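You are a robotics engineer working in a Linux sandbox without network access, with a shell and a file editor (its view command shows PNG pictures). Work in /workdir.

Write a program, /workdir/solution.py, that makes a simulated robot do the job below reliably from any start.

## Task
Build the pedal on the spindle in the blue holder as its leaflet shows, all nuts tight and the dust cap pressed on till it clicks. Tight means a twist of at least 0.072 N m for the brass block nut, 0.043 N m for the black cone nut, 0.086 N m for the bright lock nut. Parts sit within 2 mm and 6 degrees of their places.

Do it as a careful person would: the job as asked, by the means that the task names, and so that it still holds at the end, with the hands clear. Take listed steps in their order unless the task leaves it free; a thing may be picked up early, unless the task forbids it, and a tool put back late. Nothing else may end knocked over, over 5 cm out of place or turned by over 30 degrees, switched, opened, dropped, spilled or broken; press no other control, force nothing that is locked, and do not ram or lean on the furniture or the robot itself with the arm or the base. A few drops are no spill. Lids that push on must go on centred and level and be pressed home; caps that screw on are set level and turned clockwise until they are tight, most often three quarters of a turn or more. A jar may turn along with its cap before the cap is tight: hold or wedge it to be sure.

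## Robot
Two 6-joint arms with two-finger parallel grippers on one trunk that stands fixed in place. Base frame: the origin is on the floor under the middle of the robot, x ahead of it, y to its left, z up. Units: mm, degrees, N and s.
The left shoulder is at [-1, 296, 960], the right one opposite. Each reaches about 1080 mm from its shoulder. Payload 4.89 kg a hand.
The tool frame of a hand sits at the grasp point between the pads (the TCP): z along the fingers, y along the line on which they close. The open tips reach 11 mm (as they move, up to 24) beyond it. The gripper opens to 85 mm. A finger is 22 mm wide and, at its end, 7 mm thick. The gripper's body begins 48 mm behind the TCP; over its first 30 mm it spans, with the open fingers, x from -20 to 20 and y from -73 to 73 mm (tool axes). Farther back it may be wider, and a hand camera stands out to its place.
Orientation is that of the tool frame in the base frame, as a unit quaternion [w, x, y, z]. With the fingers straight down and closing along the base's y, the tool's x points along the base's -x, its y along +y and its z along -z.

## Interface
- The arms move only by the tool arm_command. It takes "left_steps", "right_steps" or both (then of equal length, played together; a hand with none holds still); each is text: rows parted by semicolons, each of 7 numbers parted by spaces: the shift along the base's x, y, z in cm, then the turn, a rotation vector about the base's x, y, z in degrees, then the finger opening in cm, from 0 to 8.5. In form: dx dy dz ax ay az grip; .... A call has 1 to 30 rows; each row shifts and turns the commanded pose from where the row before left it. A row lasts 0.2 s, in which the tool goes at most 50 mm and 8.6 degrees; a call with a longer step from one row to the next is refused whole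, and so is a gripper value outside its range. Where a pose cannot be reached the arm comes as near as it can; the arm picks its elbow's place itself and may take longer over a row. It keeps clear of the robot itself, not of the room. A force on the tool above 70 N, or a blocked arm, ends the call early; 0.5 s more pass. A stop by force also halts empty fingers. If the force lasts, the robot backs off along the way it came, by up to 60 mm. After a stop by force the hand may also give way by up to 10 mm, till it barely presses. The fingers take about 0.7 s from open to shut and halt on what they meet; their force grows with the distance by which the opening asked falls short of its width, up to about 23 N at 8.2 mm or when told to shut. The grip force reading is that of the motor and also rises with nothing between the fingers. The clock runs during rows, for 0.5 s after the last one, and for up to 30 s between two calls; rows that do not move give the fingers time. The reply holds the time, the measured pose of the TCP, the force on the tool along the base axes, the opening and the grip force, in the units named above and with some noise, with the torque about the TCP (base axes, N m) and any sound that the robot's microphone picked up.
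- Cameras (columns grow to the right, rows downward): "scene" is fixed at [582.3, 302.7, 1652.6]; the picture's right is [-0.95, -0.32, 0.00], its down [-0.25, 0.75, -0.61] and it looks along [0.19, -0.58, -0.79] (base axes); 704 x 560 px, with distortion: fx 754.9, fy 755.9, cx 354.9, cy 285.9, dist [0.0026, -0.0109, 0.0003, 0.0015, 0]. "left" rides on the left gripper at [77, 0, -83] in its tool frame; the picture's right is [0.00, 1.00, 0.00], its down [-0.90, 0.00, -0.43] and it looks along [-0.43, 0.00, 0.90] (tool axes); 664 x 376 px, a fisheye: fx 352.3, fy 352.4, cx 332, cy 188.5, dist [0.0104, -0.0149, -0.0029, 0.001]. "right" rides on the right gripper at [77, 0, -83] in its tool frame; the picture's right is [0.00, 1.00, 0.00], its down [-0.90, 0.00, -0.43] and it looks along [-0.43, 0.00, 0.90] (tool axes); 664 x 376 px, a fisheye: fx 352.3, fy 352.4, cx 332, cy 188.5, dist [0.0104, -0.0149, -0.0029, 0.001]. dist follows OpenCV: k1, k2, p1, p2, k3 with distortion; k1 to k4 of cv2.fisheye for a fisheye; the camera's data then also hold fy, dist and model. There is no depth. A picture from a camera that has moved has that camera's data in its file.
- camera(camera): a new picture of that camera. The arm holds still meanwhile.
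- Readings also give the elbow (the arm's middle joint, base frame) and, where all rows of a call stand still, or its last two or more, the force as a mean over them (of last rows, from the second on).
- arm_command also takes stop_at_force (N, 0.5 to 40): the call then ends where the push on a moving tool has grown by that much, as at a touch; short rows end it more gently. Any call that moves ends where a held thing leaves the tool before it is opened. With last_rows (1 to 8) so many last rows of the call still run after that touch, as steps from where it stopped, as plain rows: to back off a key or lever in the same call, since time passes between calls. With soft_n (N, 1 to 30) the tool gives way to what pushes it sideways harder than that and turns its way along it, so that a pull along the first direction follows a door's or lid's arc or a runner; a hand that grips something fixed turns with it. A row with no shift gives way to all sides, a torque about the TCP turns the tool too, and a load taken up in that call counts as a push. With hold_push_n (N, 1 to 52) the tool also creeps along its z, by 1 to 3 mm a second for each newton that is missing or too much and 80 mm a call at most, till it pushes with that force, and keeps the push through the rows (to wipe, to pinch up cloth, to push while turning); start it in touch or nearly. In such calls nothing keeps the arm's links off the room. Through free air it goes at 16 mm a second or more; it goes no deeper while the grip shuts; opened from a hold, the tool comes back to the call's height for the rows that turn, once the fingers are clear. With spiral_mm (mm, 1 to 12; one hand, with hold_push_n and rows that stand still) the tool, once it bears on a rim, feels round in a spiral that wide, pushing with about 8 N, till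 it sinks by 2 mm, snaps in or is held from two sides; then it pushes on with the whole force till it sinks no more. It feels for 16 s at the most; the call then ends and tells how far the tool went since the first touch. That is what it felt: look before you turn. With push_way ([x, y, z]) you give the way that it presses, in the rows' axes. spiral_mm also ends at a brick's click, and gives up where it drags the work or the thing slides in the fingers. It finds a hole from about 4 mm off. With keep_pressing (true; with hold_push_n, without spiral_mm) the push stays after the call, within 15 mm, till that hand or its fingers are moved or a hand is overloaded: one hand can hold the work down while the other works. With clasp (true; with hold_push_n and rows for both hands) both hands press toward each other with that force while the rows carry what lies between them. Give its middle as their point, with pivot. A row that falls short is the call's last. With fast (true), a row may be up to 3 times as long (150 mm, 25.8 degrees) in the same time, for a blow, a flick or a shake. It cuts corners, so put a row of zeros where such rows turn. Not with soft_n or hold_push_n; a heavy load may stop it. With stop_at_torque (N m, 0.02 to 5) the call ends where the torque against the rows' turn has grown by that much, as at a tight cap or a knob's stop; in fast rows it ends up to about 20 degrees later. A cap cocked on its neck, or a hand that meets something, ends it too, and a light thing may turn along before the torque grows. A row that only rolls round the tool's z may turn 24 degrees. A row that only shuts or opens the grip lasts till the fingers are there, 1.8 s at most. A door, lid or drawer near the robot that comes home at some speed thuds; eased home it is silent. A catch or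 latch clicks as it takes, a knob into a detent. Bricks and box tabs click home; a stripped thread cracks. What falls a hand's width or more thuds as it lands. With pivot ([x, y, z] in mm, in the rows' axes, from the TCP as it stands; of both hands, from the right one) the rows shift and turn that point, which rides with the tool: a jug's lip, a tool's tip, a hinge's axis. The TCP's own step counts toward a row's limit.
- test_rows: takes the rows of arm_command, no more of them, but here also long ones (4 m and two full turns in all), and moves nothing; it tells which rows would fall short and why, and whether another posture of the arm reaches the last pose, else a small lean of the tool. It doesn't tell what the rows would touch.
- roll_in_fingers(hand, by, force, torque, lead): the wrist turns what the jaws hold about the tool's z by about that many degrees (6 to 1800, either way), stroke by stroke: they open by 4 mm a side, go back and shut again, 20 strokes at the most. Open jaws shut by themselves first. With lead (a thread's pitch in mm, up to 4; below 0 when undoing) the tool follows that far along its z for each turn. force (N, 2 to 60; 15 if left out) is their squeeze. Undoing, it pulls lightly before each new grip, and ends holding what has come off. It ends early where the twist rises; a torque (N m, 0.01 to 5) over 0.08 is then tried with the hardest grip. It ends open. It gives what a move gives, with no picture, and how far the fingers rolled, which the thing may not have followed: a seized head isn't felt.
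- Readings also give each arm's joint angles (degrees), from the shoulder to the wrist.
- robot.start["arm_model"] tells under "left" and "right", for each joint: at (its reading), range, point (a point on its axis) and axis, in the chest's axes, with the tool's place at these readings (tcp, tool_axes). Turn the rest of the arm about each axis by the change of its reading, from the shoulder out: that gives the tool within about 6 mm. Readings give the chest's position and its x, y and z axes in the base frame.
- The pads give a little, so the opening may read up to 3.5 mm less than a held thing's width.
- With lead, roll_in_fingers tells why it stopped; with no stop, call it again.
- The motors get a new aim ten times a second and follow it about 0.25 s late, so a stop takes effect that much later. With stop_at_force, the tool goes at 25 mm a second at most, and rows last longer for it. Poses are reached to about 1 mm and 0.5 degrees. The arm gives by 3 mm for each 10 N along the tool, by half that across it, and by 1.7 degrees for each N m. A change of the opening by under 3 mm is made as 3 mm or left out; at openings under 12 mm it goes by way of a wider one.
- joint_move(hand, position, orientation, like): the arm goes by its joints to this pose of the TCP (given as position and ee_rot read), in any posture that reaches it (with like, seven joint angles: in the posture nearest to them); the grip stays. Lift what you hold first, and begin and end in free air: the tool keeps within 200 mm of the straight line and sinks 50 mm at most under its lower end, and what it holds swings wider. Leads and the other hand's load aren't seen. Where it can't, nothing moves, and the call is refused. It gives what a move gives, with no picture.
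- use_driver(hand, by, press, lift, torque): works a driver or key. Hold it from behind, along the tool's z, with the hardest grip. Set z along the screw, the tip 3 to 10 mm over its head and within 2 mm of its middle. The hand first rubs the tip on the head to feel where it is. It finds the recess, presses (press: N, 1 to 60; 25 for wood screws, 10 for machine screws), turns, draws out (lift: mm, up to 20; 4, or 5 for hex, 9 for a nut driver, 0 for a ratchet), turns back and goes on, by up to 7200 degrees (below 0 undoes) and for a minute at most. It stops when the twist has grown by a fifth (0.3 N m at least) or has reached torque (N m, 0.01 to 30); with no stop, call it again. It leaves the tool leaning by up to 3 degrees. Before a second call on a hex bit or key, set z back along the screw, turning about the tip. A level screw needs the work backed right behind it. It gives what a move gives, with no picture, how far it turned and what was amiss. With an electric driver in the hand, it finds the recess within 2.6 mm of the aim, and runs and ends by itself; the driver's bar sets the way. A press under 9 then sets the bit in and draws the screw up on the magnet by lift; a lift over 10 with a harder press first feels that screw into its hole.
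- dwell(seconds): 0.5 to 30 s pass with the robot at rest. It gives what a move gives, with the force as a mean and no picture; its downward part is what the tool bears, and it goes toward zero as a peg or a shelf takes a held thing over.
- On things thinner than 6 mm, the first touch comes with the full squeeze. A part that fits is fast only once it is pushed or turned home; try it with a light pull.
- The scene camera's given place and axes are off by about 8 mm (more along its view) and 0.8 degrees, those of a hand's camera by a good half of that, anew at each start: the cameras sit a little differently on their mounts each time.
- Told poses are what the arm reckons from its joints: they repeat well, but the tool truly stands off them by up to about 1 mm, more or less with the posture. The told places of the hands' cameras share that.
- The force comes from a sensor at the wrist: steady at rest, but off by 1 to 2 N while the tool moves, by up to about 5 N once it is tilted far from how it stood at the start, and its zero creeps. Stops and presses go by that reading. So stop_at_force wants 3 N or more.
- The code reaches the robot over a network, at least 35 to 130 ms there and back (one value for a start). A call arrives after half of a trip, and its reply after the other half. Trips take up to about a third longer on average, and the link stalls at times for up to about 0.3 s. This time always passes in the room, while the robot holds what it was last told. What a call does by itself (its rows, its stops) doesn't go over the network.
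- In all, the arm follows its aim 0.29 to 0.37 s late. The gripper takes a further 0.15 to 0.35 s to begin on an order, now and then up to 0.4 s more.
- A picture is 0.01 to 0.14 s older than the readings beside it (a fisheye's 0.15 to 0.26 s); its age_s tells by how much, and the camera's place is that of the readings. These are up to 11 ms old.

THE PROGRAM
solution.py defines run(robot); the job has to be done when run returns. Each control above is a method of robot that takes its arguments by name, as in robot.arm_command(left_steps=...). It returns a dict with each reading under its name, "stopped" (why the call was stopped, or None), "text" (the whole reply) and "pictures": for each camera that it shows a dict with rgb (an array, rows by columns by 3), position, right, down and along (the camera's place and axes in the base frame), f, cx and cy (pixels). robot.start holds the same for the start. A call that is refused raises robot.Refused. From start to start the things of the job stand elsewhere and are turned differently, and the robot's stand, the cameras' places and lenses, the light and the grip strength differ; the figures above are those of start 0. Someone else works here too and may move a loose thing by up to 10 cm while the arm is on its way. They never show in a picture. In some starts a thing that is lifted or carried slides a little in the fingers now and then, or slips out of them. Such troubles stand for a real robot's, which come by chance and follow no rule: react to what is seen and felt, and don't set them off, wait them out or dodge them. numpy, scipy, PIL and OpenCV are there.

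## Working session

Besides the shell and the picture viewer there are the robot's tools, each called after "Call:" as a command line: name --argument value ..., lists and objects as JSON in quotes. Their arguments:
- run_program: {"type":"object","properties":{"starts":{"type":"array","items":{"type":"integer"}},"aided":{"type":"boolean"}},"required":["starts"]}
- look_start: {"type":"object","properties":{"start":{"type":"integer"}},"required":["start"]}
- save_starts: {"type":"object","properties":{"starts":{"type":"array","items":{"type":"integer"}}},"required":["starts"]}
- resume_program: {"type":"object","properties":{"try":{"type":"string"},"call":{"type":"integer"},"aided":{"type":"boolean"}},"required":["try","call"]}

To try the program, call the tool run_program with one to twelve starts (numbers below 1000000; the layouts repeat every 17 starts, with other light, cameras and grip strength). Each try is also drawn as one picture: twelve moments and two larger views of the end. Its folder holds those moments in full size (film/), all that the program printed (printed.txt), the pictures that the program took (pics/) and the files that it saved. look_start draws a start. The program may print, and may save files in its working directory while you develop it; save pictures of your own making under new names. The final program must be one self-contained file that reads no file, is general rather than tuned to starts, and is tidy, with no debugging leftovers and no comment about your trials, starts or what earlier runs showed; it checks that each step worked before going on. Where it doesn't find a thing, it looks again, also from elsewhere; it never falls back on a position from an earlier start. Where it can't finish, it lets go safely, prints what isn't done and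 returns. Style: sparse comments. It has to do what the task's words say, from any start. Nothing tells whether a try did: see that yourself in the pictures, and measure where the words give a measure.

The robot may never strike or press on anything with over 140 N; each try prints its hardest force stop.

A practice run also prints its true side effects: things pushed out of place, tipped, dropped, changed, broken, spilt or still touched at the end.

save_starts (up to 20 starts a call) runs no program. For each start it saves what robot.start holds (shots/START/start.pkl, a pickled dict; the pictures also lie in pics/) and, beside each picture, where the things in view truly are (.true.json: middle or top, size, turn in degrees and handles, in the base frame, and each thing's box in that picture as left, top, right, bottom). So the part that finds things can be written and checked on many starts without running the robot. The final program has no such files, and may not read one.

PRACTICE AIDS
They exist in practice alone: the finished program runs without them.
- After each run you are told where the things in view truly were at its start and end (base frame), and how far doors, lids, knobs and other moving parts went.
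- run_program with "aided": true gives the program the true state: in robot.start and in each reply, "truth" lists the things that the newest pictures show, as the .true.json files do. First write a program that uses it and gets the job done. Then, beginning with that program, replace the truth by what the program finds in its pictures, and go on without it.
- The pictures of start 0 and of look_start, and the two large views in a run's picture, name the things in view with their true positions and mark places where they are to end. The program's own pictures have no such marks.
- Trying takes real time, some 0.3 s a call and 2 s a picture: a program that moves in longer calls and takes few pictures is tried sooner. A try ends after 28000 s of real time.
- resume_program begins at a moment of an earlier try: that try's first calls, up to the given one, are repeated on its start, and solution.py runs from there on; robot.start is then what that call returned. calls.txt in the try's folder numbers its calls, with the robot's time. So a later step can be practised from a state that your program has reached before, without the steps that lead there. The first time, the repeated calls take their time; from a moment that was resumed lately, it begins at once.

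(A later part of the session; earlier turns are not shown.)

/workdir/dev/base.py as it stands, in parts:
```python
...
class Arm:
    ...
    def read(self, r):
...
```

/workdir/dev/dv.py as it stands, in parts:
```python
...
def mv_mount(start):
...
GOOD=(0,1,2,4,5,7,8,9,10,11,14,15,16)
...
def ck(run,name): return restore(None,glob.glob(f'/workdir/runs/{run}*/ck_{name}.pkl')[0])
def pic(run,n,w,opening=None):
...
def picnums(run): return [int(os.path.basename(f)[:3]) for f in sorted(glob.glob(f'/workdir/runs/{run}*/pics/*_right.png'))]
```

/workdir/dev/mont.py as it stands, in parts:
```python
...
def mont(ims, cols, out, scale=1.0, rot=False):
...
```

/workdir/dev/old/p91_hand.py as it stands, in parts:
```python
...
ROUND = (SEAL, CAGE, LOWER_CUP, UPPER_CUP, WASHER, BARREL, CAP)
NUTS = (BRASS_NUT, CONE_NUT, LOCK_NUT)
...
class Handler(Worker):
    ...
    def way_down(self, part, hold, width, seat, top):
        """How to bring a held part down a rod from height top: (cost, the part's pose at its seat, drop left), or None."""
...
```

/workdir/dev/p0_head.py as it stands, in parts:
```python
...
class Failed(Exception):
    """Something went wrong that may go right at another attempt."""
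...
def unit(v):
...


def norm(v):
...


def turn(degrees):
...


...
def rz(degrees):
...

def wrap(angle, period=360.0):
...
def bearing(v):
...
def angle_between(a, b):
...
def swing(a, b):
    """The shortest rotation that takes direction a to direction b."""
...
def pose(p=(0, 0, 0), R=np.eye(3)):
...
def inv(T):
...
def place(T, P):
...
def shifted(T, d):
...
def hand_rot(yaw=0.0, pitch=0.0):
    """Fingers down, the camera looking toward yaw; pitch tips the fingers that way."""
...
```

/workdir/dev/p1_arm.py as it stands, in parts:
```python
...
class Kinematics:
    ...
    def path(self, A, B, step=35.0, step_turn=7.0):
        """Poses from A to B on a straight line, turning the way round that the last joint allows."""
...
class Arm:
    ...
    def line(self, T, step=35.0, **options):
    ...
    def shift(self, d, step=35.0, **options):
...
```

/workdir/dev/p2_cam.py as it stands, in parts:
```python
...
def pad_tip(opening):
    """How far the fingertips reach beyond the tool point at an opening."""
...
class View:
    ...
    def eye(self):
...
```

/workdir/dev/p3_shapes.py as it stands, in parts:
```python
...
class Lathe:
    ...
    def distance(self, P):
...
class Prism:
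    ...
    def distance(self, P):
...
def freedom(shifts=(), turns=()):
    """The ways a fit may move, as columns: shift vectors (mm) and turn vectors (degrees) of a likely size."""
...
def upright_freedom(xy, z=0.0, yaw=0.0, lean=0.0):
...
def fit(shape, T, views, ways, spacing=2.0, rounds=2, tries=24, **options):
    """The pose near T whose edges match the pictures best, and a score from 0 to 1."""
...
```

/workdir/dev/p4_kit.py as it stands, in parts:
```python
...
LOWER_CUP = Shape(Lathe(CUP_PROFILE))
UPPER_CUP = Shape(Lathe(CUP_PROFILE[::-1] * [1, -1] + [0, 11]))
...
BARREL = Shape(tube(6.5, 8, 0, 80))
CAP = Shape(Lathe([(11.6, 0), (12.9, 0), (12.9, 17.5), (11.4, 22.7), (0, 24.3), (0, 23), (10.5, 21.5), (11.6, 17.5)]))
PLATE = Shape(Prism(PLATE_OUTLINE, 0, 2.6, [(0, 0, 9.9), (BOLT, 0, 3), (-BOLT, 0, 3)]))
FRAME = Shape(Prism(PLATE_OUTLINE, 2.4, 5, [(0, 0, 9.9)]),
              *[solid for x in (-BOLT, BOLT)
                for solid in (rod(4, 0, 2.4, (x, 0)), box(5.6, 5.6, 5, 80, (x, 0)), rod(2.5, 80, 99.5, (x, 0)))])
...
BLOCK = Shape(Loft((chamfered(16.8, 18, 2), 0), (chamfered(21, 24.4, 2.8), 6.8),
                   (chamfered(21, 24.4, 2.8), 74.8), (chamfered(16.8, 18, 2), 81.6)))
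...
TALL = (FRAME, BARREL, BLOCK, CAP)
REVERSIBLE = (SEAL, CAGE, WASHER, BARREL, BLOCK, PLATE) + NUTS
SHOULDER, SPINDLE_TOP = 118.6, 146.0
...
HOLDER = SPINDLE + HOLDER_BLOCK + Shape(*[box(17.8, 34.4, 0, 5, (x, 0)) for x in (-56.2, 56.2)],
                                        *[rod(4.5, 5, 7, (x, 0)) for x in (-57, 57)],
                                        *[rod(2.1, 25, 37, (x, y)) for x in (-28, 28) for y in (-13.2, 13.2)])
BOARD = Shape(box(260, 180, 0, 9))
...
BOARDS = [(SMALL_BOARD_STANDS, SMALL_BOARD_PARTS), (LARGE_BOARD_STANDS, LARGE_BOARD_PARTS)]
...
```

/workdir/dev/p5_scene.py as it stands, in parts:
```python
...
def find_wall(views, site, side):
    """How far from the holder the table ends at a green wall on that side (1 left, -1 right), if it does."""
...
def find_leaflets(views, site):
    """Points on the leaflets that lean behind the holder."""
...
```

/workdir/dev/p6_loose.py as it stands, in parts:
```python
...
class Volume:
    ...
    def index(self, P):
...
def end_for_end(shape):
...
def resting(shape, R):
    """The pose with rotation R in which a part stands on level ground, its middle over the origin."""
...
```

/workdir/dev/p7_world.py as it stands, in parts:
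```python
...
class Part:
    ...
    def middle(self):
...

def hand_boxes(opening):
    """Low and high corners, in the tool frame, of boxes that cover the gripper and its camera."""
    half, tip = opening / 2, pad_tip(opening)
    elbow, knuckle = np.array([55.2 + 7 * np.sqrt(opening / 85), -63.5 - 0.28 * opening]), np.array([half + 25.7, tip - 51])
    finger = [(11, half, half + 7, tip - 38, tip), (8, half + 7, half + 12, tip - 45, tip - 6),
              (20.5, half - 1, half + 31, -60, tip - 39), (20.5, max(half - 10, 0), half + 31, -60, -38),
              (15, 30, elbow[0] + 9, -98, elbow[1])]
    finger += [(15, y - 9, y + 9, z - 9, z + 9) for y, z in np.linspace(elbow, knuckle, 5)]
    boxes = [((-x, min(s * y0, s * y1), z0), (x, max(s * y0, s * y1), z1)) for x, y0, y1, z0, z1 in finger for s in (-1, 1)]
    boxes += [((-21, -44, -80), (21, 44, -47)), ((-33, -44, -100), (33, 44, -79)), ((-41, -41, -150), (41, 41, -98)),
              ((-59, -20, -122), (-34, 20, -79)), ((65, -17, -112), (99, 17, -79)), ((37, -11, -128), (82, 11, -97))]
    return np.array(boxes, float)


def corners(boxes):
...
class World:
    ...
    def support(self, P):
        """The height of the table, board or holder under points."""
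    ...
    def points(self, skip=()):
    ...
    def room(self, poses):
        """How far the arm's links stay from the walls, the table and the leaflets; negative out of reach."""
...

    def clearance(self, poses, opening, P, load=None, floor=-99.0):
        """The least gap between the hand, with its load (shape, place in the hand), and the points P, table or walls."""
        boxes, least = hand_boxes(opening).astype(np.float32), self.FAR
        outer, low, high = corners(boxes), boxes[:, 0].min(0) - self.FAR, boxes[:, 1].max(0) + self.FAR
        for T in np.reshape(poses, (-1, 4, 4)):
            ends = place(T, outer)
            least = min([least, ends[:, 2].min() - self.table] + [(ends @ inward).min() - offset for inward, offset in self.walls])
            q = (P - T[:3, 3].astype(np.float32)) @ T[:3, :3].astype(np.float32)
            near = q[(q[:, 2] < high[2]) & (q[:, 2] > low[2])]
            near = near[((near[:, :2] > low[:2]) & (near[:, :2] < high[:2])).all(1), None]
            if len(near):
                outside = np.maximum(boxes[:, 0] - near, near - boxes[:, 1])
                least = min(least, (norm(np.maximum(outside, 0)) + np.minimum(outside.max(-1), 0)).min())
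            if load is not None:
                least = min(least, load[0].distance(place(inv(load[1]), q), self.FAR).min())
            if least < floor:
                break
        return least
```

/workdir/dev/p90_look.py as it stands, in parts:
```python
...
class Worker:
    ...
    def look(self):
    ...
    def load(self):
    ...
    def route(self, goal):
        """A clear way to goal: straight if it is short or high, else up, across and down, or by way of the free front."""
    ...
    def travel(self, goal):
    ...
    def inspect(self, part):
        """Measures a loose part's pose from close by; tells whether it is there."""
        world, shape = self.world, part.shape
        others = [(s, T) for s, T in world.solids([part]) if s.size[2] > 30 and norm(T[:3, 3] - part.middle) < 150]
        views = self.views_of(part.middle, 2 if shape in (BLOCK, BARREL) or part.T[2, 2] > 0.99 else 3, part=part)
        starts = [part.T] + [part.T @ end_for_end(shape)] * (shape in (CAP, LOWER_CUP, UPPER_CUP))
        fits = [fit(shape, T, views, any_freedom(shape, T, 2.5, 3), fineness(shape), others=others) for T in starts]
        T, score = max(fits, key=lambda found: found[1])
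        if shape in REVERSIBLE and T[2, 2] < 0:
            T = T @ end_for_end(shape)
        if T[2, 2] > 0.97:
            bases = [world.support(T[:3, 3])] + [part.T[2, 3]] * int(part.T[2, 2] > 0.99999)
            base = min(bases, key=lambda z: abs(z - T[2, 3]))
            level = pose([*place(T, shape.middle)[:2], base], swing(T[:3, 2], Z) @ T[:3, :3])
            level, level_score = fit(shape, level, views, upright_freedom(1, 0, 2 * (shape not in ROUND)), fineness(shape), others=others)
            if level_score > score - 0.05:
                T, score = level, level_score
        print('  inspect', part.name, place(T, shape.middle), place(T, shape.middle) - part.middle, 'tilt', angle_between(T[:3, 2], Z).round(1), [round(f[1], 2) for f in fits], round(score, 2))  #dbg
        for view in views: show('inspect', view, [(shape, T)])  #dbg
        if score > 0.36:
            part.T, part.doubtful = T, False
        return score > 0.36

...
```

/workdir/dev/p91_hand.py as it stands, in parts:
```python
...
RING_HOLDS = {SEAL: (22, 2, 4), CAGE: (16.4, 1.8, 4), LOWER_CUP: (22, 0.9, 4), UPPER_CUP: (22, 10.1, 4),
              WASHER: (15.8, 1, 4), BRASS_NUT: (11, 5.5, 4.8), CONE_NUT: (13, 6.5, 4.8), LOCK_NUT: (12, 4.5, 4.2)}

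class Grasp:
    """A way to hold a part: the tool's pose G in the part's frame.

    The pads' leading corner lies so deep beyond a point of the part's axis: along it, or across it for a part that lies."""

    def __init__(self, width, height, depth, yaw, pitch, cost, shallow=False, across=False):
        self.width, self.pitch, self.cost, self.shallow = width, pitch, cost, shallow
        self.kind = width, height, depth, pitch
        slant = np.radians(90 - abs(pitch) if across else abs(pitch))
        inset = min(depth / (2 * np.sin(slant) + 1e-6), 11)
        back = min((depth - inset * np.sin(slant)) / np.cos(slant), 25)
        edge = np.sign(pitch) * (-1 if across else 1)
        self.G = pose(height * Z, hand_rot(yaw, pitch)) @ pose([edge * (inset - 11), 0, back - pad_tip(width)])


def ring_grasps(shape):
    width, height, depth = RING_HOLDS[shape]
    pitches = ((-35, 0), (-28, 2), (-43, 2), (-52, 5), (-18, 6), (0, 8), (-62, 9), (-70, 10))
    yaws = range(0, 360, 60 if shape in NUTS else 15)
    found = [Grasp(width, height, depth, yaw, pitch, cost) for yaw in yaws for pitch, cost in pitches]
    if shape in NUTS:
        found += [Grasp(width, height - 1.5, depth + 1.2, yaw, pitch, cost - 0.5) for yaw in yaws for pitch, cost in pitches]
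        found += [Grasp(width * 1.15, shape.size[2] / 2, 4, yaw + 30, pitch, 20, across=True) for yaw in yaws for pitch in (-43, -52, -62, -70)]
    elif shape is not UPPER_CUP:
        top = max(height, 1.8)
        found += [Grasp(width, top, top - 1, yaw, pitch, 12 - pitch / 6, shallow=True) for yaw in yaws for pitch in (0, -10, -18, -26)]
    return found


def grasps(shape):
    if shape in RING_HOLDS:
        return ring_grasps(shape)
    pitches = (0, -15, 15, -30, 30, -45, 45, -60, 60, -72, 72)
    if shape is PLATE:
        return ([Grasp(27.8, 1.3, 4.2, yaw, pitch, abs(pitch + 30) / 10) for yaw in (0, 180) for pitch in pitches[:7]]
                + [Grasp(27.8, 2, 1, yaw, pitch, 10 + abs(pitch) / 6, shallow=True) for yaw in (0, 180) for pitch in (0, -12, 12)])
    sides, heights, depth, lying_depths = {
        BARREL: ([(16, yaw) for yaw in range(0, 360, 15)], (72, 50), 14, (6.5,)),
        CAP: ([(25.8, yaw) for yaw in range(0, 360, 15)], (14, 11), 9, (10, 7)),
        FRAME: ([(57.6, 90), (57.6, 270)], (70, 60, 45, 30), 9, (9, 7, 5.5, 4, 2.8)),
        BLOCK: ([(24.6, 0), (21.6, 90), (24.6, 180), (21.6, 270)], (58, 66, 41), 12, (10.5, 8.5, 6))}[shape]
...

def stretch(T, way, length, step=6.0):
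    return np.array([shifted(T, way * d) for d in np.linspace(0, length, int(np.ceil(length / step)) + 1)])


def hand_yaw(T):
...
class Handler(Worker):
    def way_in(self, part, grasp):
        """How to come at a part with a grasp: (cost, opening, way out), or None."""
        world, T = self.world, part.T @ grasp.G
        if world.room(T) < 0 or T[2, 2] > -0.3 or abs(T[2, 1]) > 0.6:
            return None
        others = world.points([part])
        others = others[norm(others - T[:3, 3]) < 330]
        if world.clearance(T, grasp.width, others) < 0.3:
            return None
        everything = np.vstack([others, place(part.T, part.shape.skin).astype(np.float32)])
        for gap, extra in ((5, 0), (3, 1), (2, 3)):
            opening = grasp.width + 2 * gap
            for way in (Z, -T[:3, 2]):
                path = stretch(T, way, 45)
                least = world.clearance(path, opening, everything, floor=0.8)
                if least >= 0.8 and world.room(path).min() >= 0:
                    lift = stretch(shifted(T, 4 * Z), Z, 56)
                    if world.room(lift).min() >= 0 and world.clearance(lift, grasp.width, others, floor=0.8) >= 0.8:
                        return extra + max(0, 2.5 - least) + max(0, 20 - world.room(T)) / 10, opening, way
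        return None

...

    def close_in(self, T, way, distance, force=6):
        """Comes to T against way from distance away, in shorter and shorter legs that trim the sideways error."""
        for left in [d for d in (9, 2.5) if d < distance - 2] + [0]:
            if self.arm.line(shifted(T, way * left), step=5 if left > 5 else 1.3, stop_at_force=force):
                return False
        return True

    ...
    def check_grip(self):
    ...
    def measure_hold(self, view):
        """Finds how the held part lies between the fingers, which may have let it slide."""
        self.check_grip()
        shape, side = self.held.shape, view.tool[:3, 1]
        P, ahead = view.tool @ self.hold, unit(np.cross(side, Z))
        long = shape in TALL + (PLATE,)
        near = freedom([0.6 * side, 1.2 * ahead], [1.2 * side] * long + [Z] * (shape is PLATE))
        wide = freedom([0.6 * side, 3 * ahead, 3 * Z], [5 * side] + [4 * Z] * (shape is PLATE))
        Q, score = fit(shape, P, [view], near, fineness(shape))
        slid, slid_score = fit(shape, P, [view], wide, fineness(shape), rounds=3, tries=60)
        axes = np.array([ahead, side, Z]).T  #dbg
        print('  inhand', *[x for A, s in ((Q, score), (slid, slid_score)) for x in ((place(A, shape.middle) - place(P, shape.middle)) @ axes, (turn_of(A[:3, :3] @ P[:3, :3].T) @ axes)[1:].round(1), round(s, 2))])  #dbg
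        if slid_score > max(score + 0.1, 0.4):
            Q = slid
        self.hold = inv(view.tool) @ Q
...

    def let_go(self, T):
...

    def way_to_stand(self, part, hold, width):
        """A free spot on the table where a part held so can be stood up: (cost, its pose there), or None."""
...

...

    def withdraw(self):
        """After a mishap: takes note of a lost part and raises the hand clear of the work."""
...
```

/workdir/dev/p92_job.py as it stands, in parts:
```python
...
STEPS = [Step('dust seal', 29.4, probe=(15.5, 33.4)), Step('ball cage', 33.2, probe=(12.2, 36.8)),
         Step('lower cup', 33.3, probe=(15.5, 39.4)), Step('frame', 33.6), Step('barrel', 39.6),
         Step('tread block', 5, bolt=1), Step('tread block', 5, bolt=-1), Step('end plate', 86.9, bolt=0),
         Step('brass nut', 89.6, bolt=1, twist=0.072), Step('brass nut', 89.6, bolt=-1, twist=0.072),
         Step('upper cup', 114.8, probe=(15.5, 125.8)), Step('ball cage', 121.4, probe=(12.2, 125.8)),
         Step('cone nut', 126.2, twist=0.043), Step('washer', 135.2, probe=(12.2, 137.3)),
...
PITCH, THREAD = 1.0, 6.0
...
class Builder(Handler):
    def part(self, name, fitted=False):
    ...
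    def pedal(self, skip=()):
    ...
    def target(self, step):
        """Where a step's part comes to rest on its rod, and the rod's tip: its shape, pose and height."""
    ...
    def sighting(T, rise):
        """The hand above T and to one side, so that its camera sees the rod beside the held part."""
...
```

```bash
cd /workdir/dev; cat > t_a.py <<'E'
from dv import *
w=ck('027_start19','survey'); world=w.world
for p in world.parts: print(p.name, p.middle.round(1))
seal=world.parts[0]
for p,wd in (([676.3,-260.6,795.5],20.9),([676.3,-260.4,800.0],15.1),([676.3,-260.4,806.0],15.1)):
    T=pose(p,hand_rot(90,-35))
    for name,sh,at in [('holder',HOLDER,world.holder)]+[(q.name,q.shape,q.T) for q in world.parts]:
        c=world.clearance(T,wd,place(at,sh.skin).astype(np.float32))
        if c<12: print(p,name,round(c,1))
E
python t_a.py; python mont.py /workdir/pics/m.png 4 1 8 $(ls /workdir/runs/027_start17/ov_0{07,08,09,10,11}.png) ; cat mont.py
```

```text
dust seal [ 484.  -507.   759.4]
ball cage [ 483.5 -442.   759.2]
ball cage [ 607.9 -376.9  759.2]
lower cup [ 547.  -506.4  762.9]
upper cup [ 546.5 -441.4  758.9]
washer [ 609.  -506.9  758.4]
cone nut [ 608.5 -441.9  761.9]
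lock nut [ 673.9 -496.3  760.4]
barrel [ 665.1 -166.   792.4]
end plate [731.  -66.4 759.7]
brass nut [603.5 -42.1 761.4]
brass nut [ 606.6 -102.   761.4]
frame [ 794.1 -263.   790.8]
tread block [ 723.9 -302.9  781.1]
tread block [ 607.  -279.2  781.2]
dust cap [ 406.2 -135.3  752.6]
[676.3, -260.6, 795.5] holder 0.1
[676.3, -260.6, 795.5] barrel -4.1
[676.3, -260.4, 800.0] holder 0.6
[676.3, -260.4, 800.0] barrel -0.8
[676.3, -260.4, 806.0] holder 0.8
[676.3, -260.4, 806.0] barrel 4.5
import sys, cv2, numpy as np
def mont(ims, cols, out, scale=1.0, rot=False):
    ims=[cv2.imread(i) if isinstance(i,str) else i for i in ims]
    if rot: ims=[i[::-1,::-1] for i in ims]
    if scale!=1: ims=[cv2.resize(i,None,fx=scale,fy=scale,interpolation=cv2.INTER_CUBIC if scale>1 else cv2.INTER_AREA) for i in ims]
    h=max(i.shape[0] for i in ims); w=max(i.shape[1] for i in ims)
    rows=-(-len(ims)//cols)
    M=np.zeros((rows*h,cols*w,3),np.uint8)
    for k,i in enumerate(ims):
        if i.ndim==2: i=np.dstack([i]*3)
        M[k//cols*h:k//cols*h+i.shape[0],k%cols*w:k%cols*w+i.shape[1]]=i
    cv2.imwrite(out,M)
if __name__=='__main__':
    mont(sys.argv[5:],int(sys.argv[2]),sys.argv[1],float(sys.argv[3]),sys.argv[4]=='r')
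```

```bash
cd /workdir; ls runs/027_start19/ov_* | wc -l; python - <<'E'
import cv2,glob,numpy as np,sys
sys.path.insert(0,'dev')
from mont import mont
fs=sorted(glob.glob('runs/027_start19/ov_*.png'))
ref=cv2.imread(fs[1])[2:16,2:40]
hand=[f for f in fs if ((cv2.imread(f)[2:16,2:30]==[0,255,255]).all(-1)==(ref[:,:28]==[0,255,255]).all(-1)).all()]
print(hand)
mont(hand[:16],4,'pics/m.png',1.0)
E
```

```text
98
['runs/027_start19/ov_002.png', 'runs/027_start19/ov_005.png', 'runs/027_start19/ov_008.png', 'runs/027_start19/ov_013.png', 'runs/027_start19/ov_018.png', 'runs/027_start19/ov_025.png', 'runs/027_start19/ov_032.png', 'runs/027_start19/ov_037.png', 'runs/027_start19/ov_042.png', 'runs/027_start19/ov_050.png', 'runs/027_start19/ov_052.png', 'runs/027_start19/ov_058.png', 'runs/027_start19/ov_066.png', 'runs/027_start19/ov_069.png', 'runs/027_start19/ov_072.png', 'runs/027_start19/ov_080.png', 'runs/027_start19/ov_083.png', 'runs/027_start19/ov_095.png']
```

View /workdir/pics/m.png

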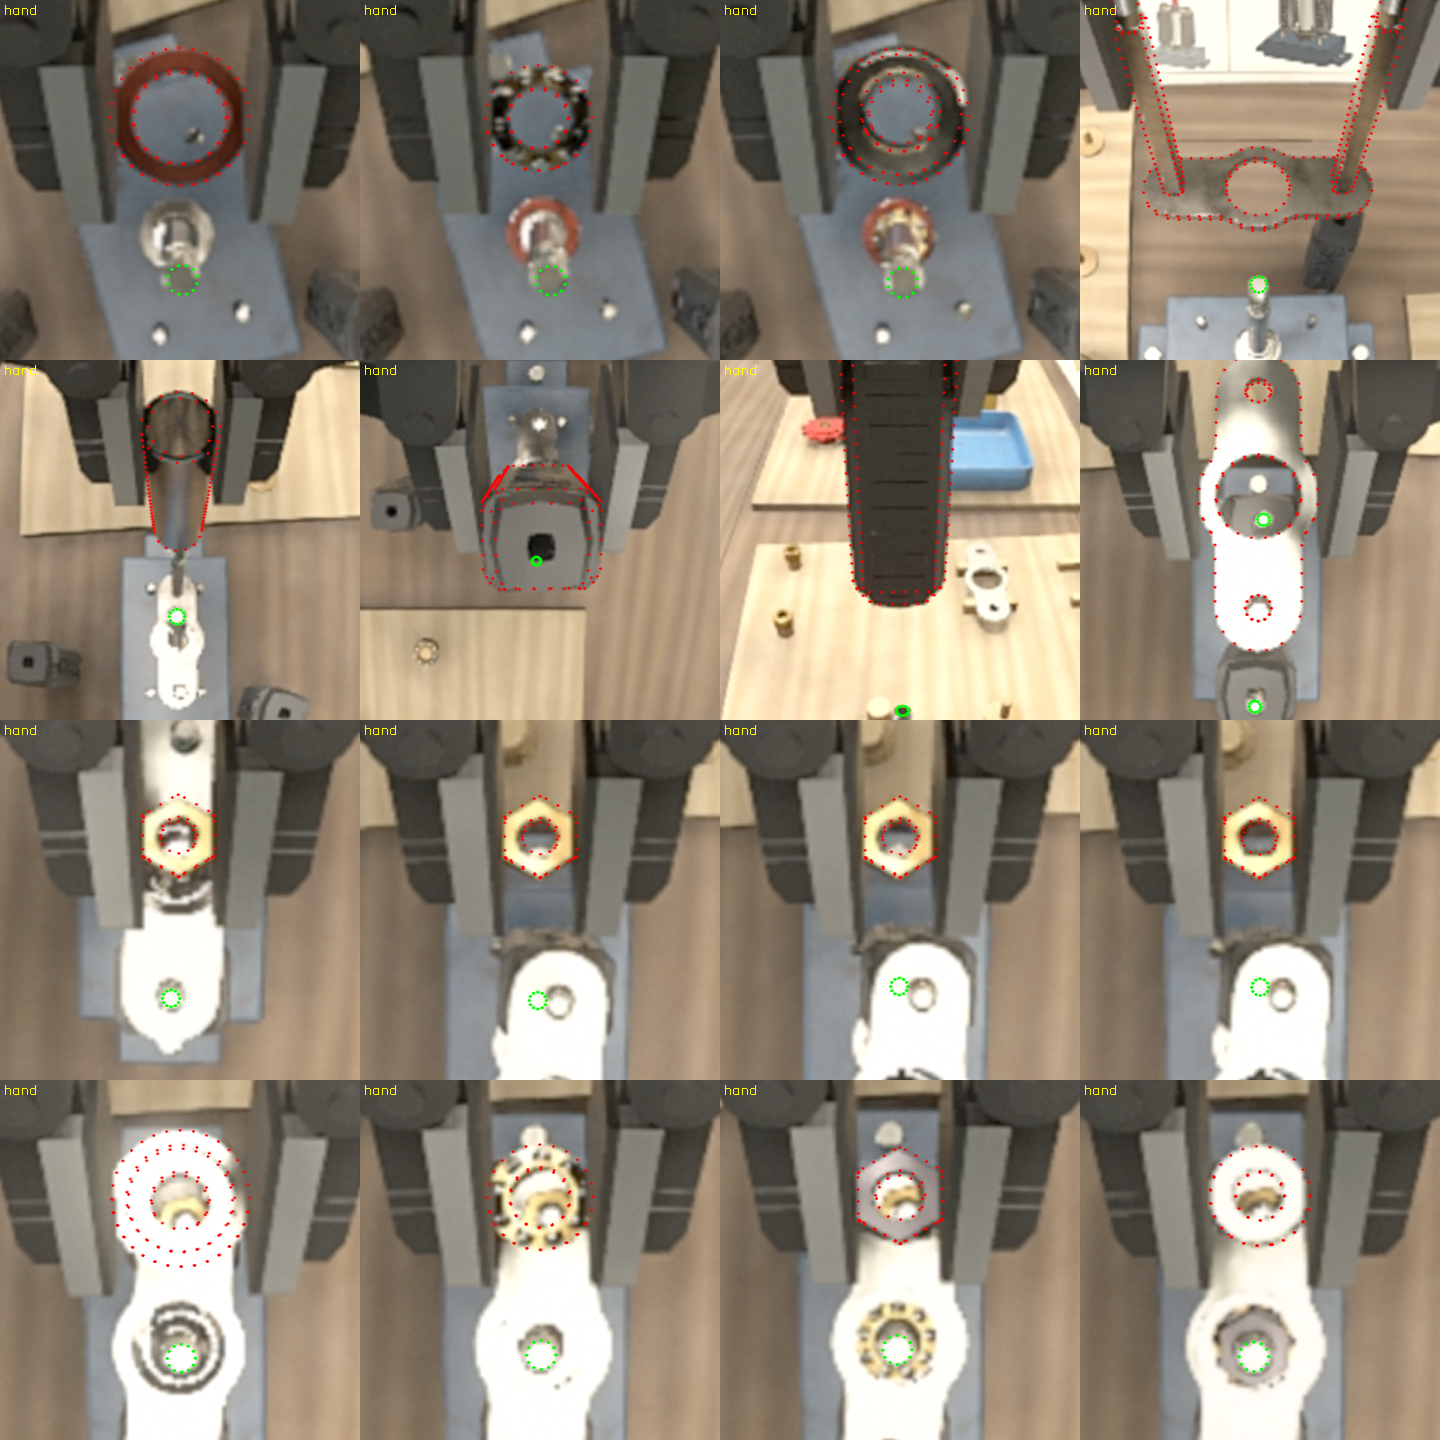

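```bash
cd /workdir/dev; cat > t_a.py <<'E'
from dv import *
w=ck('027_start19','nut1'); world=w.world
print('holder yaw',bearing(world.holder[:,0]),world.holder[:3,3]); fr=w.part('frame',True); print('frame',bearing(fr.T[:,0]))
ns=[n for n in picnums('027_start19') if 439<n<730]; print(ns)
seat,tip,base,top=w.target(STEPS[9])
for n in ns[:8]:
    v=pic('027_start19',n,w)
    if v.tool[2,3]<880: continue
    out=[]
    for xy,kw in ((.9,dict(rounds=1)),(1.8,dict(rounds=2,tries=60)),(2.4,dict(rounds=2,tries=90))):
        T,s=fit(tip,base,[v],upright_freedom(xy),.5,others=w.pedal(),**kw); out+=[(T-base)[:2,3],round(s,2)]
    pl=w.part('end plate',True)
    T,s=fit(PLATE,pl.T,[v],upright_freedom(1,0,3),1.1,others=w.pedal([pl]))
    print(n,*out,'plate',(T-pl.T)[:2,3],round(bearing(T[:,0]),1),round(s,2))
w=ck('027_start19','cap')
for n in picnums('027_start19')[-2:]:
    v=pic('027_start19',n,w); pl=w.part('end plate',True)
    T,s=fit(PLATE,pl.T,[v],upright_freedom(1,0,3),1.1,others=w.pedal([pl])); print(n,(T-pl.T)[:2,3],round(bearing(T[:,0]),1),round(s,2))
    T,s=fit(FRAME,fr.T,[v],upright_freedom(1,0,3),1.1,others=w.pedal([w.part('frame',True)])); print(n,(T-fr.T)[:2,3],round(bearing(T[:,0]),1),round(s,2))
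E
python t_a.py; ls /workdir/runs/027_start19 | grep -v "^ov_\|^ck_"; python -c "
import json;d=json.load(open('/workdir/shots/2/pics/000_scene.true.json'));print(d.keys());print([ (t['name'],t.get('turn',t.get('yaw'))) for t in d['things']]); print(d['things'][5])"
```

```text
holder yaw 89.97115863917846 [ 674.76 -265.06  740.4 ]
frame -88.88862141949573
[441, 461, 477, 492, 503, 547, 552, 625, 631, 639, 642, 646, 656, 702, 708, 717]
441 [0. 0.] 0.0 [0. 0.] 0.0 [0. 0.] 0.0 plate [ 0.37 -0.19] 87.5 0.71
461 [0. 0.] 0.0 [0. 0.] 0.0 [0. 0.] 0.0 plate [ 0.57 -0.11] 87.0 0.63
477 [ 1.75 -1.22] 0.53 [ 1.95 -1.22] 0.65 [ 1.92 -1.24] 0.63 plate [ 0.66 -0.43] 87.6 0.69
503 [-0.29 -0.48] 0.15 [2.88 0.91] 0.49 [ 3.81 -1.29] 0.81 plate [ 1.46 -0.53] 85.6 0.74
547 [-0.21  0.56] 0.52 [-0.21  0.56] 0.53 [-0.22  0.57] 0.52 plate [ 1.68 -0.45] 85.6 0.74
552 [-0.14  0.44] 0.12 [-6.34  2.06] 0.31 [-4.24  6.39] 0.3 plate [ 2.02 -0.79] 85.6 0.73
625 [ 0.38 -0.5 ] 0.46 [ 1.06 -2.17] 0.59 [ 1.04 -2.17] 0.58 plate [ 2.11 -0.91] 85.2 0.75
980 [0. 0.] 87.9 0.0
980 [0. 0.] -88.9 0.0
991 [-0.3  -0.15] 86.7 0.62
991 [1.05 0.22] -95.0 0.35
calls.txt
film
film.png
log.txt
pics
printed.txt
solution.py
dict_keys(['time_s', 'things'])
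[('dust seal', -89.0), ('ball cage', -89.0), ('ball cage', -89.0), ('pedal cup', -89.0), ('pedal cup', -89.0), ('pedal cage frame', 174.0), ('chrome barrel', -87.0), ('tread block', -92.0), ('tread block', -110.0), ('outer end plate', -87.0), ('spindle washer', -89.0), ('brass block nut', -87.0), ('brass block nut', -87.0), ('black cone nut', -89.0), ('bright lock nut', -89.0), ('black dust cap', -145.0)]
{'name': 'pedal cage frame', 'centre': [794.0, -263.0, 790.0], 'size': [72.0, 28.0, 100.0], 'yaw': 174.0, 'tilt': 0, 'foot_top_z': [740.0, 840.0], 'box': [200, 244, 252, 317]}
```

View /workdir/runs/027_start19/film.png

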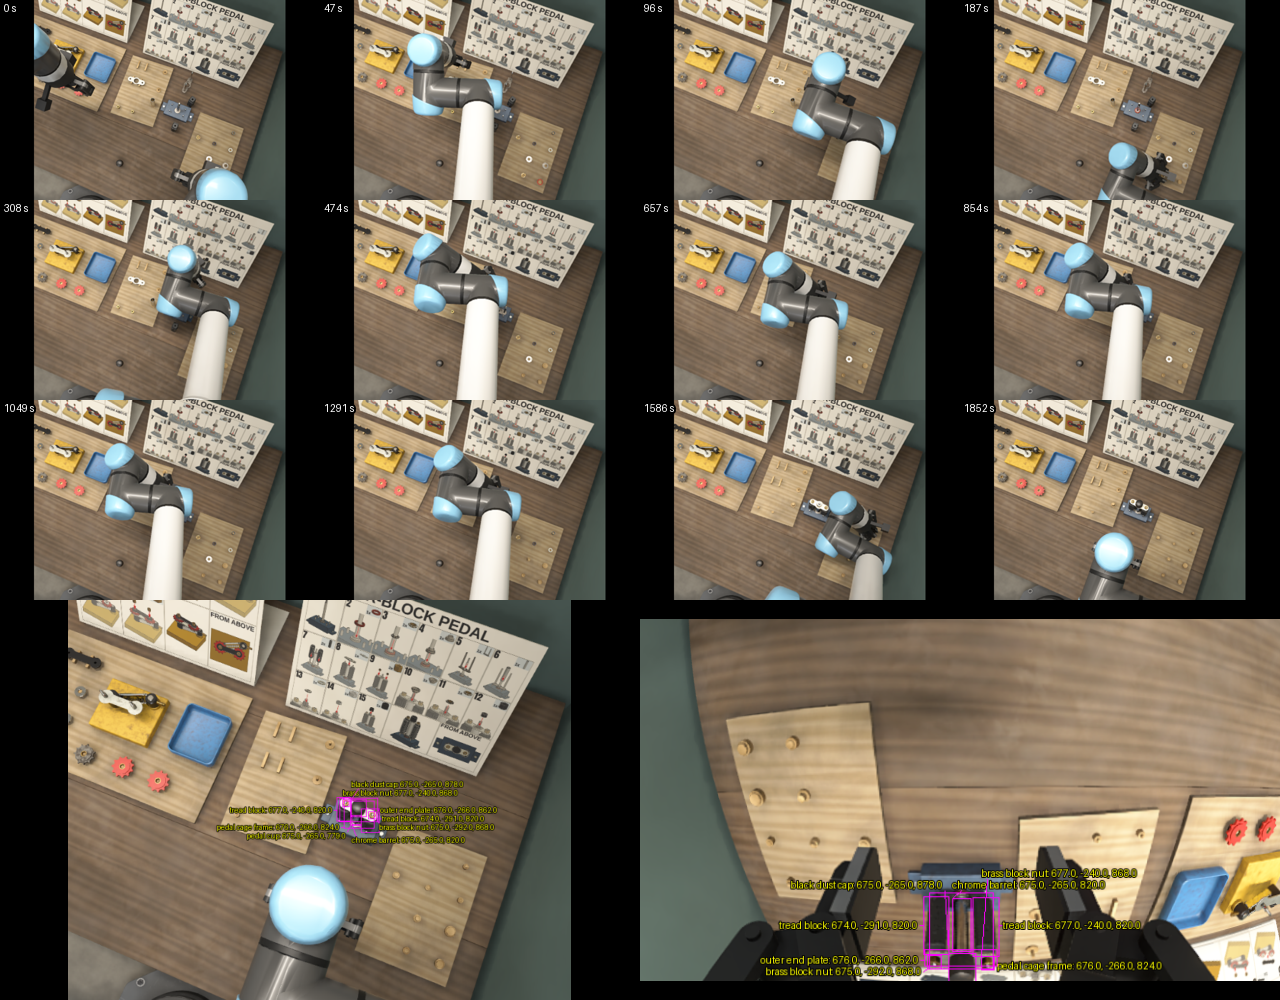

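```bash
cd /workdir
mkdir -p dev/old/v3; cp dev/p*_*.py dev/old/v3/; cd dev; python - <<'E'
import re
s=open('p91_hand.py').read()
a=s.index('class Grasp:'); b=s.index('def stretch(')
s=s[:a]+'''class Grasp:
    """A way to hold a part: the tool's pose G in the part's frame.

    The part rests turned by rest (0 upright, 90 lying, 180 upside down); the pads' lowest corner is then depth below its axis at height."""

    def __init__(self, width, height, depth, yaw, lean, cost, rest=0, shallow=False):
        self.width, self.pitch, self.cost, self.shallow = width, wrap(rest + lean), cost, shallow
        self.kind = width, height, depth, rest, lean
        slant = np.radians(abs(lean))
        inset = min(depth / (2 * np.sin(slant) + 1e-6), 11)
        back = min((depth - inset * np.sin(slant)) / np.cos(slant), 25)
        self.G = pose(height * Z, hand_rot(yaw, self.pitch)) @ pose([np.sign(lean) * (inset - 11), 0, back - pad_tip(width)])


def ring_grasps(shape):
    width, height, depth = RING_HOLDS[shape]
    leans = ((-35, 0), (-28, 2), (-43, 2), (-52, 5), (-18, 6), (0, 8), (-62, 9), (-70, 10))
    yaws = range(0, 360, 60 if shape in NUTS else 15)
    found = [Grasp(width, height, depth, yaw, lean, cost) for yaw in yaws for lean, cost in leans]
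    if shape in NUTS:
        found += [Grasp(width, height - 1.5, depth + 1.2, yaw, lean, cost - 0.5) for yaw in yaws for lean, cost in leans]
        found += [Grasp(width * 1.15, shape.size[2] / 2, 4, yaw + 30, lean, 20, -90) for yaw in yaws for lean in (47, 38, 28, 20, 0)]
        found += [Grasp(width * 1.15, shape.size[2] / 2, 4, yaw + 30, lean, 20, 90) for yaw in yaws for lean in (-47, -38)]
        return found
    low = max(height, 1.8), max(height, 1.8) - 1
    if shape is not UPPER_CUP:
        found += [Grasp(width, *low, yaw, lean, 12 - lean / 6, shallow=True) for yaw in yaws for lean in (0, -10, -18, -26, -38)]
    if shape in (LOWER_CUP, UPPER_CUP):
        on_flange = (9.2, 0.8) if shape is UPPER_CUP else (height, depth)
        found += [Grasp(width, *on_flange, yaw, lean, 20, 180, shape is UPPER_CUP) for yaw in yaws for lean in (-45, -35, -25, 0)]
        found += [Grasp(width, height, 4, yaw, lean, 20, 90 * side) for yaw in (0, 180) for side in (-1, 1) for lean in range(-45, 50, 15)]
    return found


@functools.cache
def grasps(shape):
    if shape in RING_HOLDS:
        return ring_grasps(shape)
    leans = (0, -15, 15, -30, 30, -45, 45, -60, 60)
    if shape is PLATE:
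        return ([Grasp(27.8, 1.3, 4.2, yaw, lean, abs(lean + 30) / 10) for yaw in (0, 180) for lean in leans[:7]]
                + [Grasp(width, 2, 1, yaw, lean, cost + abs(lean) / 6, shallow=True) for lean in (0, -12, 12, -30)
                   for width, yaw, cost in ((27.8, 0, 10), (27.8, 180, 10), (72, 90, 20), (72, 270, 20))])
    sides, heights, depth, lying_heights, lying_depths = {
        BARREL: ([(16, yaw) for yaw in range(0, 360, 15)], (72, 50), 14, (70, 55, 40, 25, 10), (6.5,)),
        CAP: ([(25.8, yaw) for yaw in range(0, 360, 15)], (14, 11), 9, (11, 15, 19), (9, 6)),
        FRAME: ([(57.6, 90), (57.6, 270)], (70, 60, 45, 30), 9, (60, 70, 45, 33, 24), (9, 7, 5.5, 4)),
        BLOCK: ([(24.6, 0), (21.6, 90), (24.6, 180), (21.6, 270)], (58, 66, 41), 12, (58, 68, 41, 25, 13), (10, 6))}[shape]
    found = [Grasp(width, height, depth, yaw, lean, abs(lean + 10 * (shape is BARREL)) / 10 + abs(height - heights[0]) / 15)
             for (width, yaw), height, lean in itertools.product(sides, heights, leans)]
    for (width, yaw), height, d, rest, lean in itertools.product(sides, lying_heights, lying_depths, (-90, 90), leans):
        if shape not in ROUND or yaw % 180 == 0:
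            found.append(Grasp(width, height, d, yaw, lean, abs(rest + lean) / 10 + abs(height - lying_heights[0]) / 15 + 10 / d, rest))
    if shape is CAP:
        found += [Grasp(width, 9, 7, yaw, lean, 20, 180) for width, yaw in sides for lean in (-45, -35, 35, 0)]
    if shape is FRAME:
        for side, yaw, lean in itertools.product((-1, 1), (90, 270), leans[:5]):
            by_plate = Grasp(2.6, 0, 0, yaw, lean, 20)
            by_plate.G = pose([0, 4 * side, 3.7], turn(-90 * side * X) @ rz(90)) @ by_plate.G
            found.append(by_plate)
    return found


@functools.cache
def hull_of(shape):
    return ConvexHull(shape.skin)


def settled(shape, down):
    """The rotation in which a part comes to rest when it is laid down with about that direction of its own downward."""
    planes = hull_of(shape).equations
    for _ in range(2):
        near = planes[angle_between(planes[:, :3], down) <= max(20, angle_between(planes[:, :3], down).min())]
        down = near[np.argmax(near[:, :3] @ shape.middle + near[:, 3]), :3]
    return swing(down, -Z)


'''+s[b:]
a=s.index('    def way_in('); b=s.index('    def close_in(')
s=s[:a]+'''    def way_in(self, part, grasp, others):
        """How to come at a part with a grasp, clear of the other things' points: (cost, opening, way out), or None."""
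        world, T = self.world, part.T @ grasp.G
        if T[2, 2] > -0.45 or abs(T[2, 1]) > 0.5 or world.room(T) < 0 or world.clearance(T, grasp.width, others) < 0.3:
            return None
        everything = np.vstack([others, place(part.T, part.shape.skin).astype(np.float32)])
        for gap, extra in ((5, 0), (3, 1), (2, 3)):
            opening = grasp.width + 2 * gap
            for way in (Z, -T[:3, 2]):
                path = stretch(T, way, 45)
                least = world.clearance(path, opening, everything, floor=0.8)
                if least >= 0.8 and world.room(path).min() >= 0:
                    lift = stretch(shifted(T, 4 * Z), Z, 56)
                    if world.room(lift).min() >= 0 and world.clearance(lift, grasp.width, others, floor=0.8) >= 0.8:
                        return extra + max(0, 2.5 - least) + max(0, 20 - world.room(T)) / 10 + 5 * abs(T[2, 1]), opening, way
        return None

    def choose(self, part, onward, price=lambda grasp: grasp.cost):
        """The best grasp that can take the part and for which onward gives a plan (its cost first)."""
        best, known, start = None, {}, part.T
        others = self.world.points([part])
        others = others[norm(others - part.middle) < 340]
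        ends = [start] + [start @ end_for_end(part.shape)] * int(part.shape in REVERSIBLE and start[2, 2] < 0.5)
        for grasp, part.T in itertools.product(sorted(grasps(part.shape), key=price), ends):
            if price(grasp) == np.inf or best and price(grasp) + min(plan[0] for plan in known.values() if plan) >= best[0]:
                break
            key = grasp.kind if part.shape in ROUND + NUTS else grasp
            way = self.way_in(part, grasp, others) if known.get(key, True) else None
            if way and key not in known:
                known[key] = onward(inv(grasp.G), grasp.width)
            if way and known[key]:
                cost = price(grasp) + way[0] + known[key][0] + abs(wrap(hand_yaw(part.T @ grasp.G) - 90)) / 120
                if best is None or cost < best[0]:
                    best = cost, part.T, grasp, way[1], way[2]
        part.T = best[1] if best else start
        print('  choose', part.name, best and (round(best[0], 1), best[2].kind, round(hand_yaw(part.T @ best[2].G)), best[3], best[4]))  #dbg
        return best and best[2:]

'''+s[b:]
a=s.index('    def way_to_stand('); b=s.index('    def withdraw(')
s=s[:a]+'''    def way_to_rest(self, part, hold, width, upright=True):
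        """Where on the free table a part held so can be stood up, or else laid down: (cost, its pose there), or None."""
        world, shape = self.world, part.shape
        rest = np.eye(4) if upright else resting(shape, settled(shape, unit(hold[2, :3] * [1, 1, 0])))
        hand = shifted(rest, Z * (world.table + (3 if shape in TALL else 10))) @ inv(hold)
        if hand[2, 2] > -0.3 or world.height_of(hand, width + 7) < 0.5:
            return None
        P = world.points([part])
        spots = [place(world.site, [ahead, left, 0]) for ahead in (-190, -250, -310, -130) for left in (0, 70, -70, 140, -140, 210)]
        for number, spot in enumerate(spots):
            if norm((P - spot)[:, :2]).min() < 60 + norm(np.ptp(place(rest, shape.skin)[:, :2], axis=0)) / 3:
                continue
            for yaw in (90, 0, 270, 180):
                there = pose(spot * [1, 1, 0], rz(yaw - hand_yaw(hand)))
                T = there @ hand
                if world.room(stretch(T, Z, 60)).min() > 10 and world.clearance(stretch(T, -T[:3, 2], 40), width + 7, P, floor=0.5) >= 0.5:
                    return number / 10, shifted(there @ rest, world.table * Z)
        return None

    def set_down(self):
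        """Puts the held part on a free spot, upright if it can, where it can be taken afresh."""
        arm, part = self.arm, self.held
        plan = self.way_to_rest(part, self.hold, self.grasp.width) or self.way_to_rest(part, self.hold, self.grasp.width, False)
        if plan is None:
            raise Failed('there is no spot to put the %s down' % part.name)
        rest = plan[1]
        self.travel(shifted(rest, 28 * Z) @ inv(self.hold))
        view = self.look()
        Q = self.measure_hold(view)
        show('stand', view, [(part.shape, Q)])  #dbg
        arm.line(shifted(rest, 14 * Z) @ inv(self.hold), step=4, stop_at_force=3)
        touched = arm.line(shifted(rest, -7 * Z) @ inv(self.hold), step=1.2, stop_at_force=3)
        print('  set', bool(touched), (arm.T @ self.hold)[:3, 3] - rest[:3, 3])  #dbg
        self.check_grip()
        self.let_go(rest)
        arm.shift(-40 * arm.T[:3, 2], step=10)
        part.doubtful = True

    def way_to_shift(self, part):
        """A grasp with which a part can be stood up on the free table, or failing that laid down there."""
        upright = lambda grasp: 2 * angle_between(part.T[:3, :3] @ grasp.G[:3, 2], -Z) / 30 + grasp.cost / 4
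        return (self.choose(part, lambda hold, width: self.way_to_rest(part, hold, width))
                or part.T[2, 2] < 0.9 and self.choose(part, lambda hold, width: self.way_to_rest(part, hold, width, False), upright))

    def fetch(self, part, onward=None):
        """Takes a part with a hold for which onward has a plan, after putting it right on the table if need be.

        Without onward it only gets the part to stand upright."""
        for _ in range(5):
            part.checked = part.T is None or part.doubtful
            if part.checked:
                self.locate(part)
            if onward is None and part.T[2, 2] > 0.97:
                return None
            plan = onward and self.choose(part, onward, lambda grasp: grasp.cost if grasp.cost < 20 and -73 < grasp.pitch < 33 else np.inf)
            if plan:
                return self.pick(part, *plan)
            plan = self.way_to_shift(part)
            if not plan:
                part.doubtful = True
                break
            self.pick(part, *plan)
            self.set_down()
        raise Failed('the %s cannot be reached' % part.name)

'''+s[b:]
s=s.replace("wide = freedom([0.6 * side, 3 * ahead, 3 * Z], [5 * side] + [4 * Z] * (shape is PLATE))","wide = freedom([0.6 * side, 3 * ahead] + [3 * Z] * (shape in TALL), [5 * side] + [4 * Z] * (shape is PLATE))")
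open('p91_hand.py','w').write(s)

s=open('p7_world.py').read()
s=s.replace('''def hand_boxes(opening):''','''@functools.lru_cache(200)
def hand_boxes(opening):''')
s=s.replace('''    def clearance(self''','''    def height_of(self, T, opening):
        return place(T, corners(hand_boxes(opening)))[:, 2].min() - self.table

    def clearance(self''')
s=s.replace('''                least = min(least, load[0].distance(place(inv(load[1]), q), self.FAR).min())''','''                least = min(least, load[0].distance(place(inv(load[1]), q), self.FAR).min(),
                            place(T @ load[1], load[0].skin)[:, 2].min() - self.table)''')
open('p7_world.py','w').write(s)

s=open('p90_look.py').read()
s=s.replace('''        if T[2, 2] > 0.97:
            bases''','''        if shape in ROUND and abs(T[2, 2]) < 0.9:
            T = T @ pose(R=rz(bearing(T[2, :2])))
        if T[2, 2] > 0.97:
            bases''')
open('p90_look.py','w').write(s)
E
cat > t_plan.py <<'E'
from dv import *
import builtins
show=lambda *a,**k: None
def scene(s):
    fn=f'/workdir/dev/cache/scene{s}.pkl'
    class R: start=pickle.load(open(f'/workdir/shots/{s}/start.pkl','rb'))
    w=Builder(R()); world=w.world
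    site,B=pickle.load(open(f'/workdir/dev/cache/site{s}.pkl','rb'))
    if not os.path.exists(fn):
        V,told,M=mv_mount(s)
        pickle.dump((M,[find_wall(V,site,side) for side in (-1,1)],find_leaflets(V,site)),open(fn,'wb'))
    w.mount,edges,world.leaflets=pickle.load(open(fn,'rb'))
    holder=site@pose(R=rz(90)); world.holder,world.site,world.table=holder,site,site[2,3]; world.fixed.append((HOLDER,holder))
    for side,edge in zip((-1,1),edges):
        if edge is not None:
            inward=-side*site[:3,1]; world.walls.append((inward,inward@site[:3,3]-edge))
    world.leaflet_tree=cKDTree(world.leaflets)
    for (stands,parts),T in zip(BOARDS,B):
        world.boards.append(T); world.fixed+=[(BOARD,T),(stands,T)]; world.parts+=[Part(n,sh,T@at) for n,sh,at in parts]
    loose=[Part('frame',FRAME,None),Part('tread block',BLOCK,None),Part('tread block',BLOCK,None),Part('dust cap',CAP,None)]
    world.parts+=loose
    for p,T in zip(loose,pickle.load(open(f'/workdir/dev/cache/world{s}.pkl','rb'))): p.T=T
    for p in loose:
        tidy_pose(p)
        if p.T[2,2]>.99: p.T=pose([*p.middle[:2],world.support(p.T[:3,3])],swing(p.T[:3,2],Z)@p.T[:3,:3])
    w.arm.T=world.site@pose([0,0,185],hand_rot(0))
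    return w
def tidy_pose(p):
    if p.shape in REVERSIBLE and p.T[2,2]<0: p.T=p.T@end_for_end(p.shape)
    if p.shape in ROUND and abs(p.T[2,2])<.9: p.T=p.T@pose(R=rz(bearing(p.T[2,:2])))
class Dry(Builder):
    txt=''
    def go(w,T,opening):
        w.arm.grip=w.arm.width=opening; ok=w.route(T) is not None; w.arm.T=T
        w.txt+='' if ok else '!ROUTE'
    def locate(w,part): tidy_pose(part); part.doubtful=False
    def pick(w,part,g,opening,way):
        w.txt+=' '+'%g/%g/%g/%g'%(g.pitch,g.width,*g.kind[1:3]); w.go(shifted(part.T@g.G,45*way),opening)
        w.arm.T=shifted(part.T@g.G,60*Z); w.held,w.hold,w.grasp=part,inv(g.G),g
    def set_down(w):
        part,g=w.held,w.grasp
        rest=(w.way_to_rest(part,w.hold,g.width) or w.way_to_rest(part,w.hold,g.width,False))[1]
        w.txt+=' stand' if rest[2,2]>.99 else ' lay'; w.go(shifted(rest,28*Z)@g.G,g.width); part.T=rest; w.held=None; part.doubtful=True
        w.arm.T=shifted(rest@g.G,-40*(rest@g.G)[:3,2])
    def dry(w,step,part=None):
        part=part or w.part(step.name); seat,tip,base,top=w.target(step); w.txt=step.name.split()[-1]+'@%d'%angle_between(part.T[:3,2],Z)
        onward=lambda hold,width: w.way_down(part,hold,width,seat,top)
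        try:
            w.fetch(part,onward); g=w.grasp
            _,seat,drop=onward(w.hold,g.width); w.txt+=(' d%d'%drop if drop else ''); w.go(w.sighting(seat@g.G,w.world.table+SPINDLE_TOP+10-seat[2,3]),g.width)
            w.arm.T=shifted(seat@g.G,drop*Z-40*(seat@g.G)[:3,2])
        except Failed: w.txt+=' !NONE'
        w.held=None; part.T=shifted(seat,-THREAD*Z*bool(step.twist)); part.fitted=True
        return w.txt
P=builtins.print
if __name__=='__main__':
  for s in map(int,sys.argv[1:] or GOOD):
    builtins.print=lambda *a,**k: None
    w=scene(s); w.__class__=Dry; out=[]; t0=time.time()
    for part in w.world.parts:
        if part.shape in (BLOCK,CAP) and part.T[2,2]<.97:
            w.txt='pre '+part.name
            try: w.fetch(part)
            except Failed: w.txt+=' !NONE'
            out.append(w.txt)
    for step in STEPS:
        txt=w.dry(step)
        if '!' in txt or '@0' not in txt or 'stand' in txt: out.append(txt)
    P(s,'%.0fs'%(time.time()-t0),' | '.join(out),flush=True)
E
(timeout 550 python t_plan.py 0 1 2 4 5 7 > /tmp/a.txt 2>&1 & timeout 550 python t_plan.py 8 14 15 16 9 10 11 > /tmp/b.txt 2>&1; wait); cat /tmp/a.txt /tmp/b.txt
```

```text
0 38s pre tread block 60/24.6/58/10 stand | block@0 -30/21.6/58/10 stand 0/24.6/58/12
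1 59s pre tread block !NONE | block@87 !NONE
2 54s 
4 43s frame@91 !NONE
5 40s pre tread block 45/24.6/25/6 stand | frame@69 60/57.6/60/9 stand 0/57.6/70/9
7 33s 
8 56s pre tread block -45/21.6/41/10 stand | frame@89 -90/57.6/70/7 lay 45/57.6/60/5.5 stand 0/57.6/70/9
14 48s pre tread block 30/24.6/58/6 stand | frame@94 !NONE
15 58s pre tread block 60/24.6/25/10 lay -60/24.6/58/6 stand | pre dust cap -90/25.8/11/9 lay -90/25.8/11/9 lay -90/25.8/11/9 lay -90/25.8/11/9 lay -90/25.8/11/9 lay !NONE | cap@90 -45/25.8/15/9
16 44s frame@98 -105/57.6/70/4 lay 45/57.6/60/5.5 stand 0/57.6/70/9
9 38s 
10 31s 
11 40s 
```

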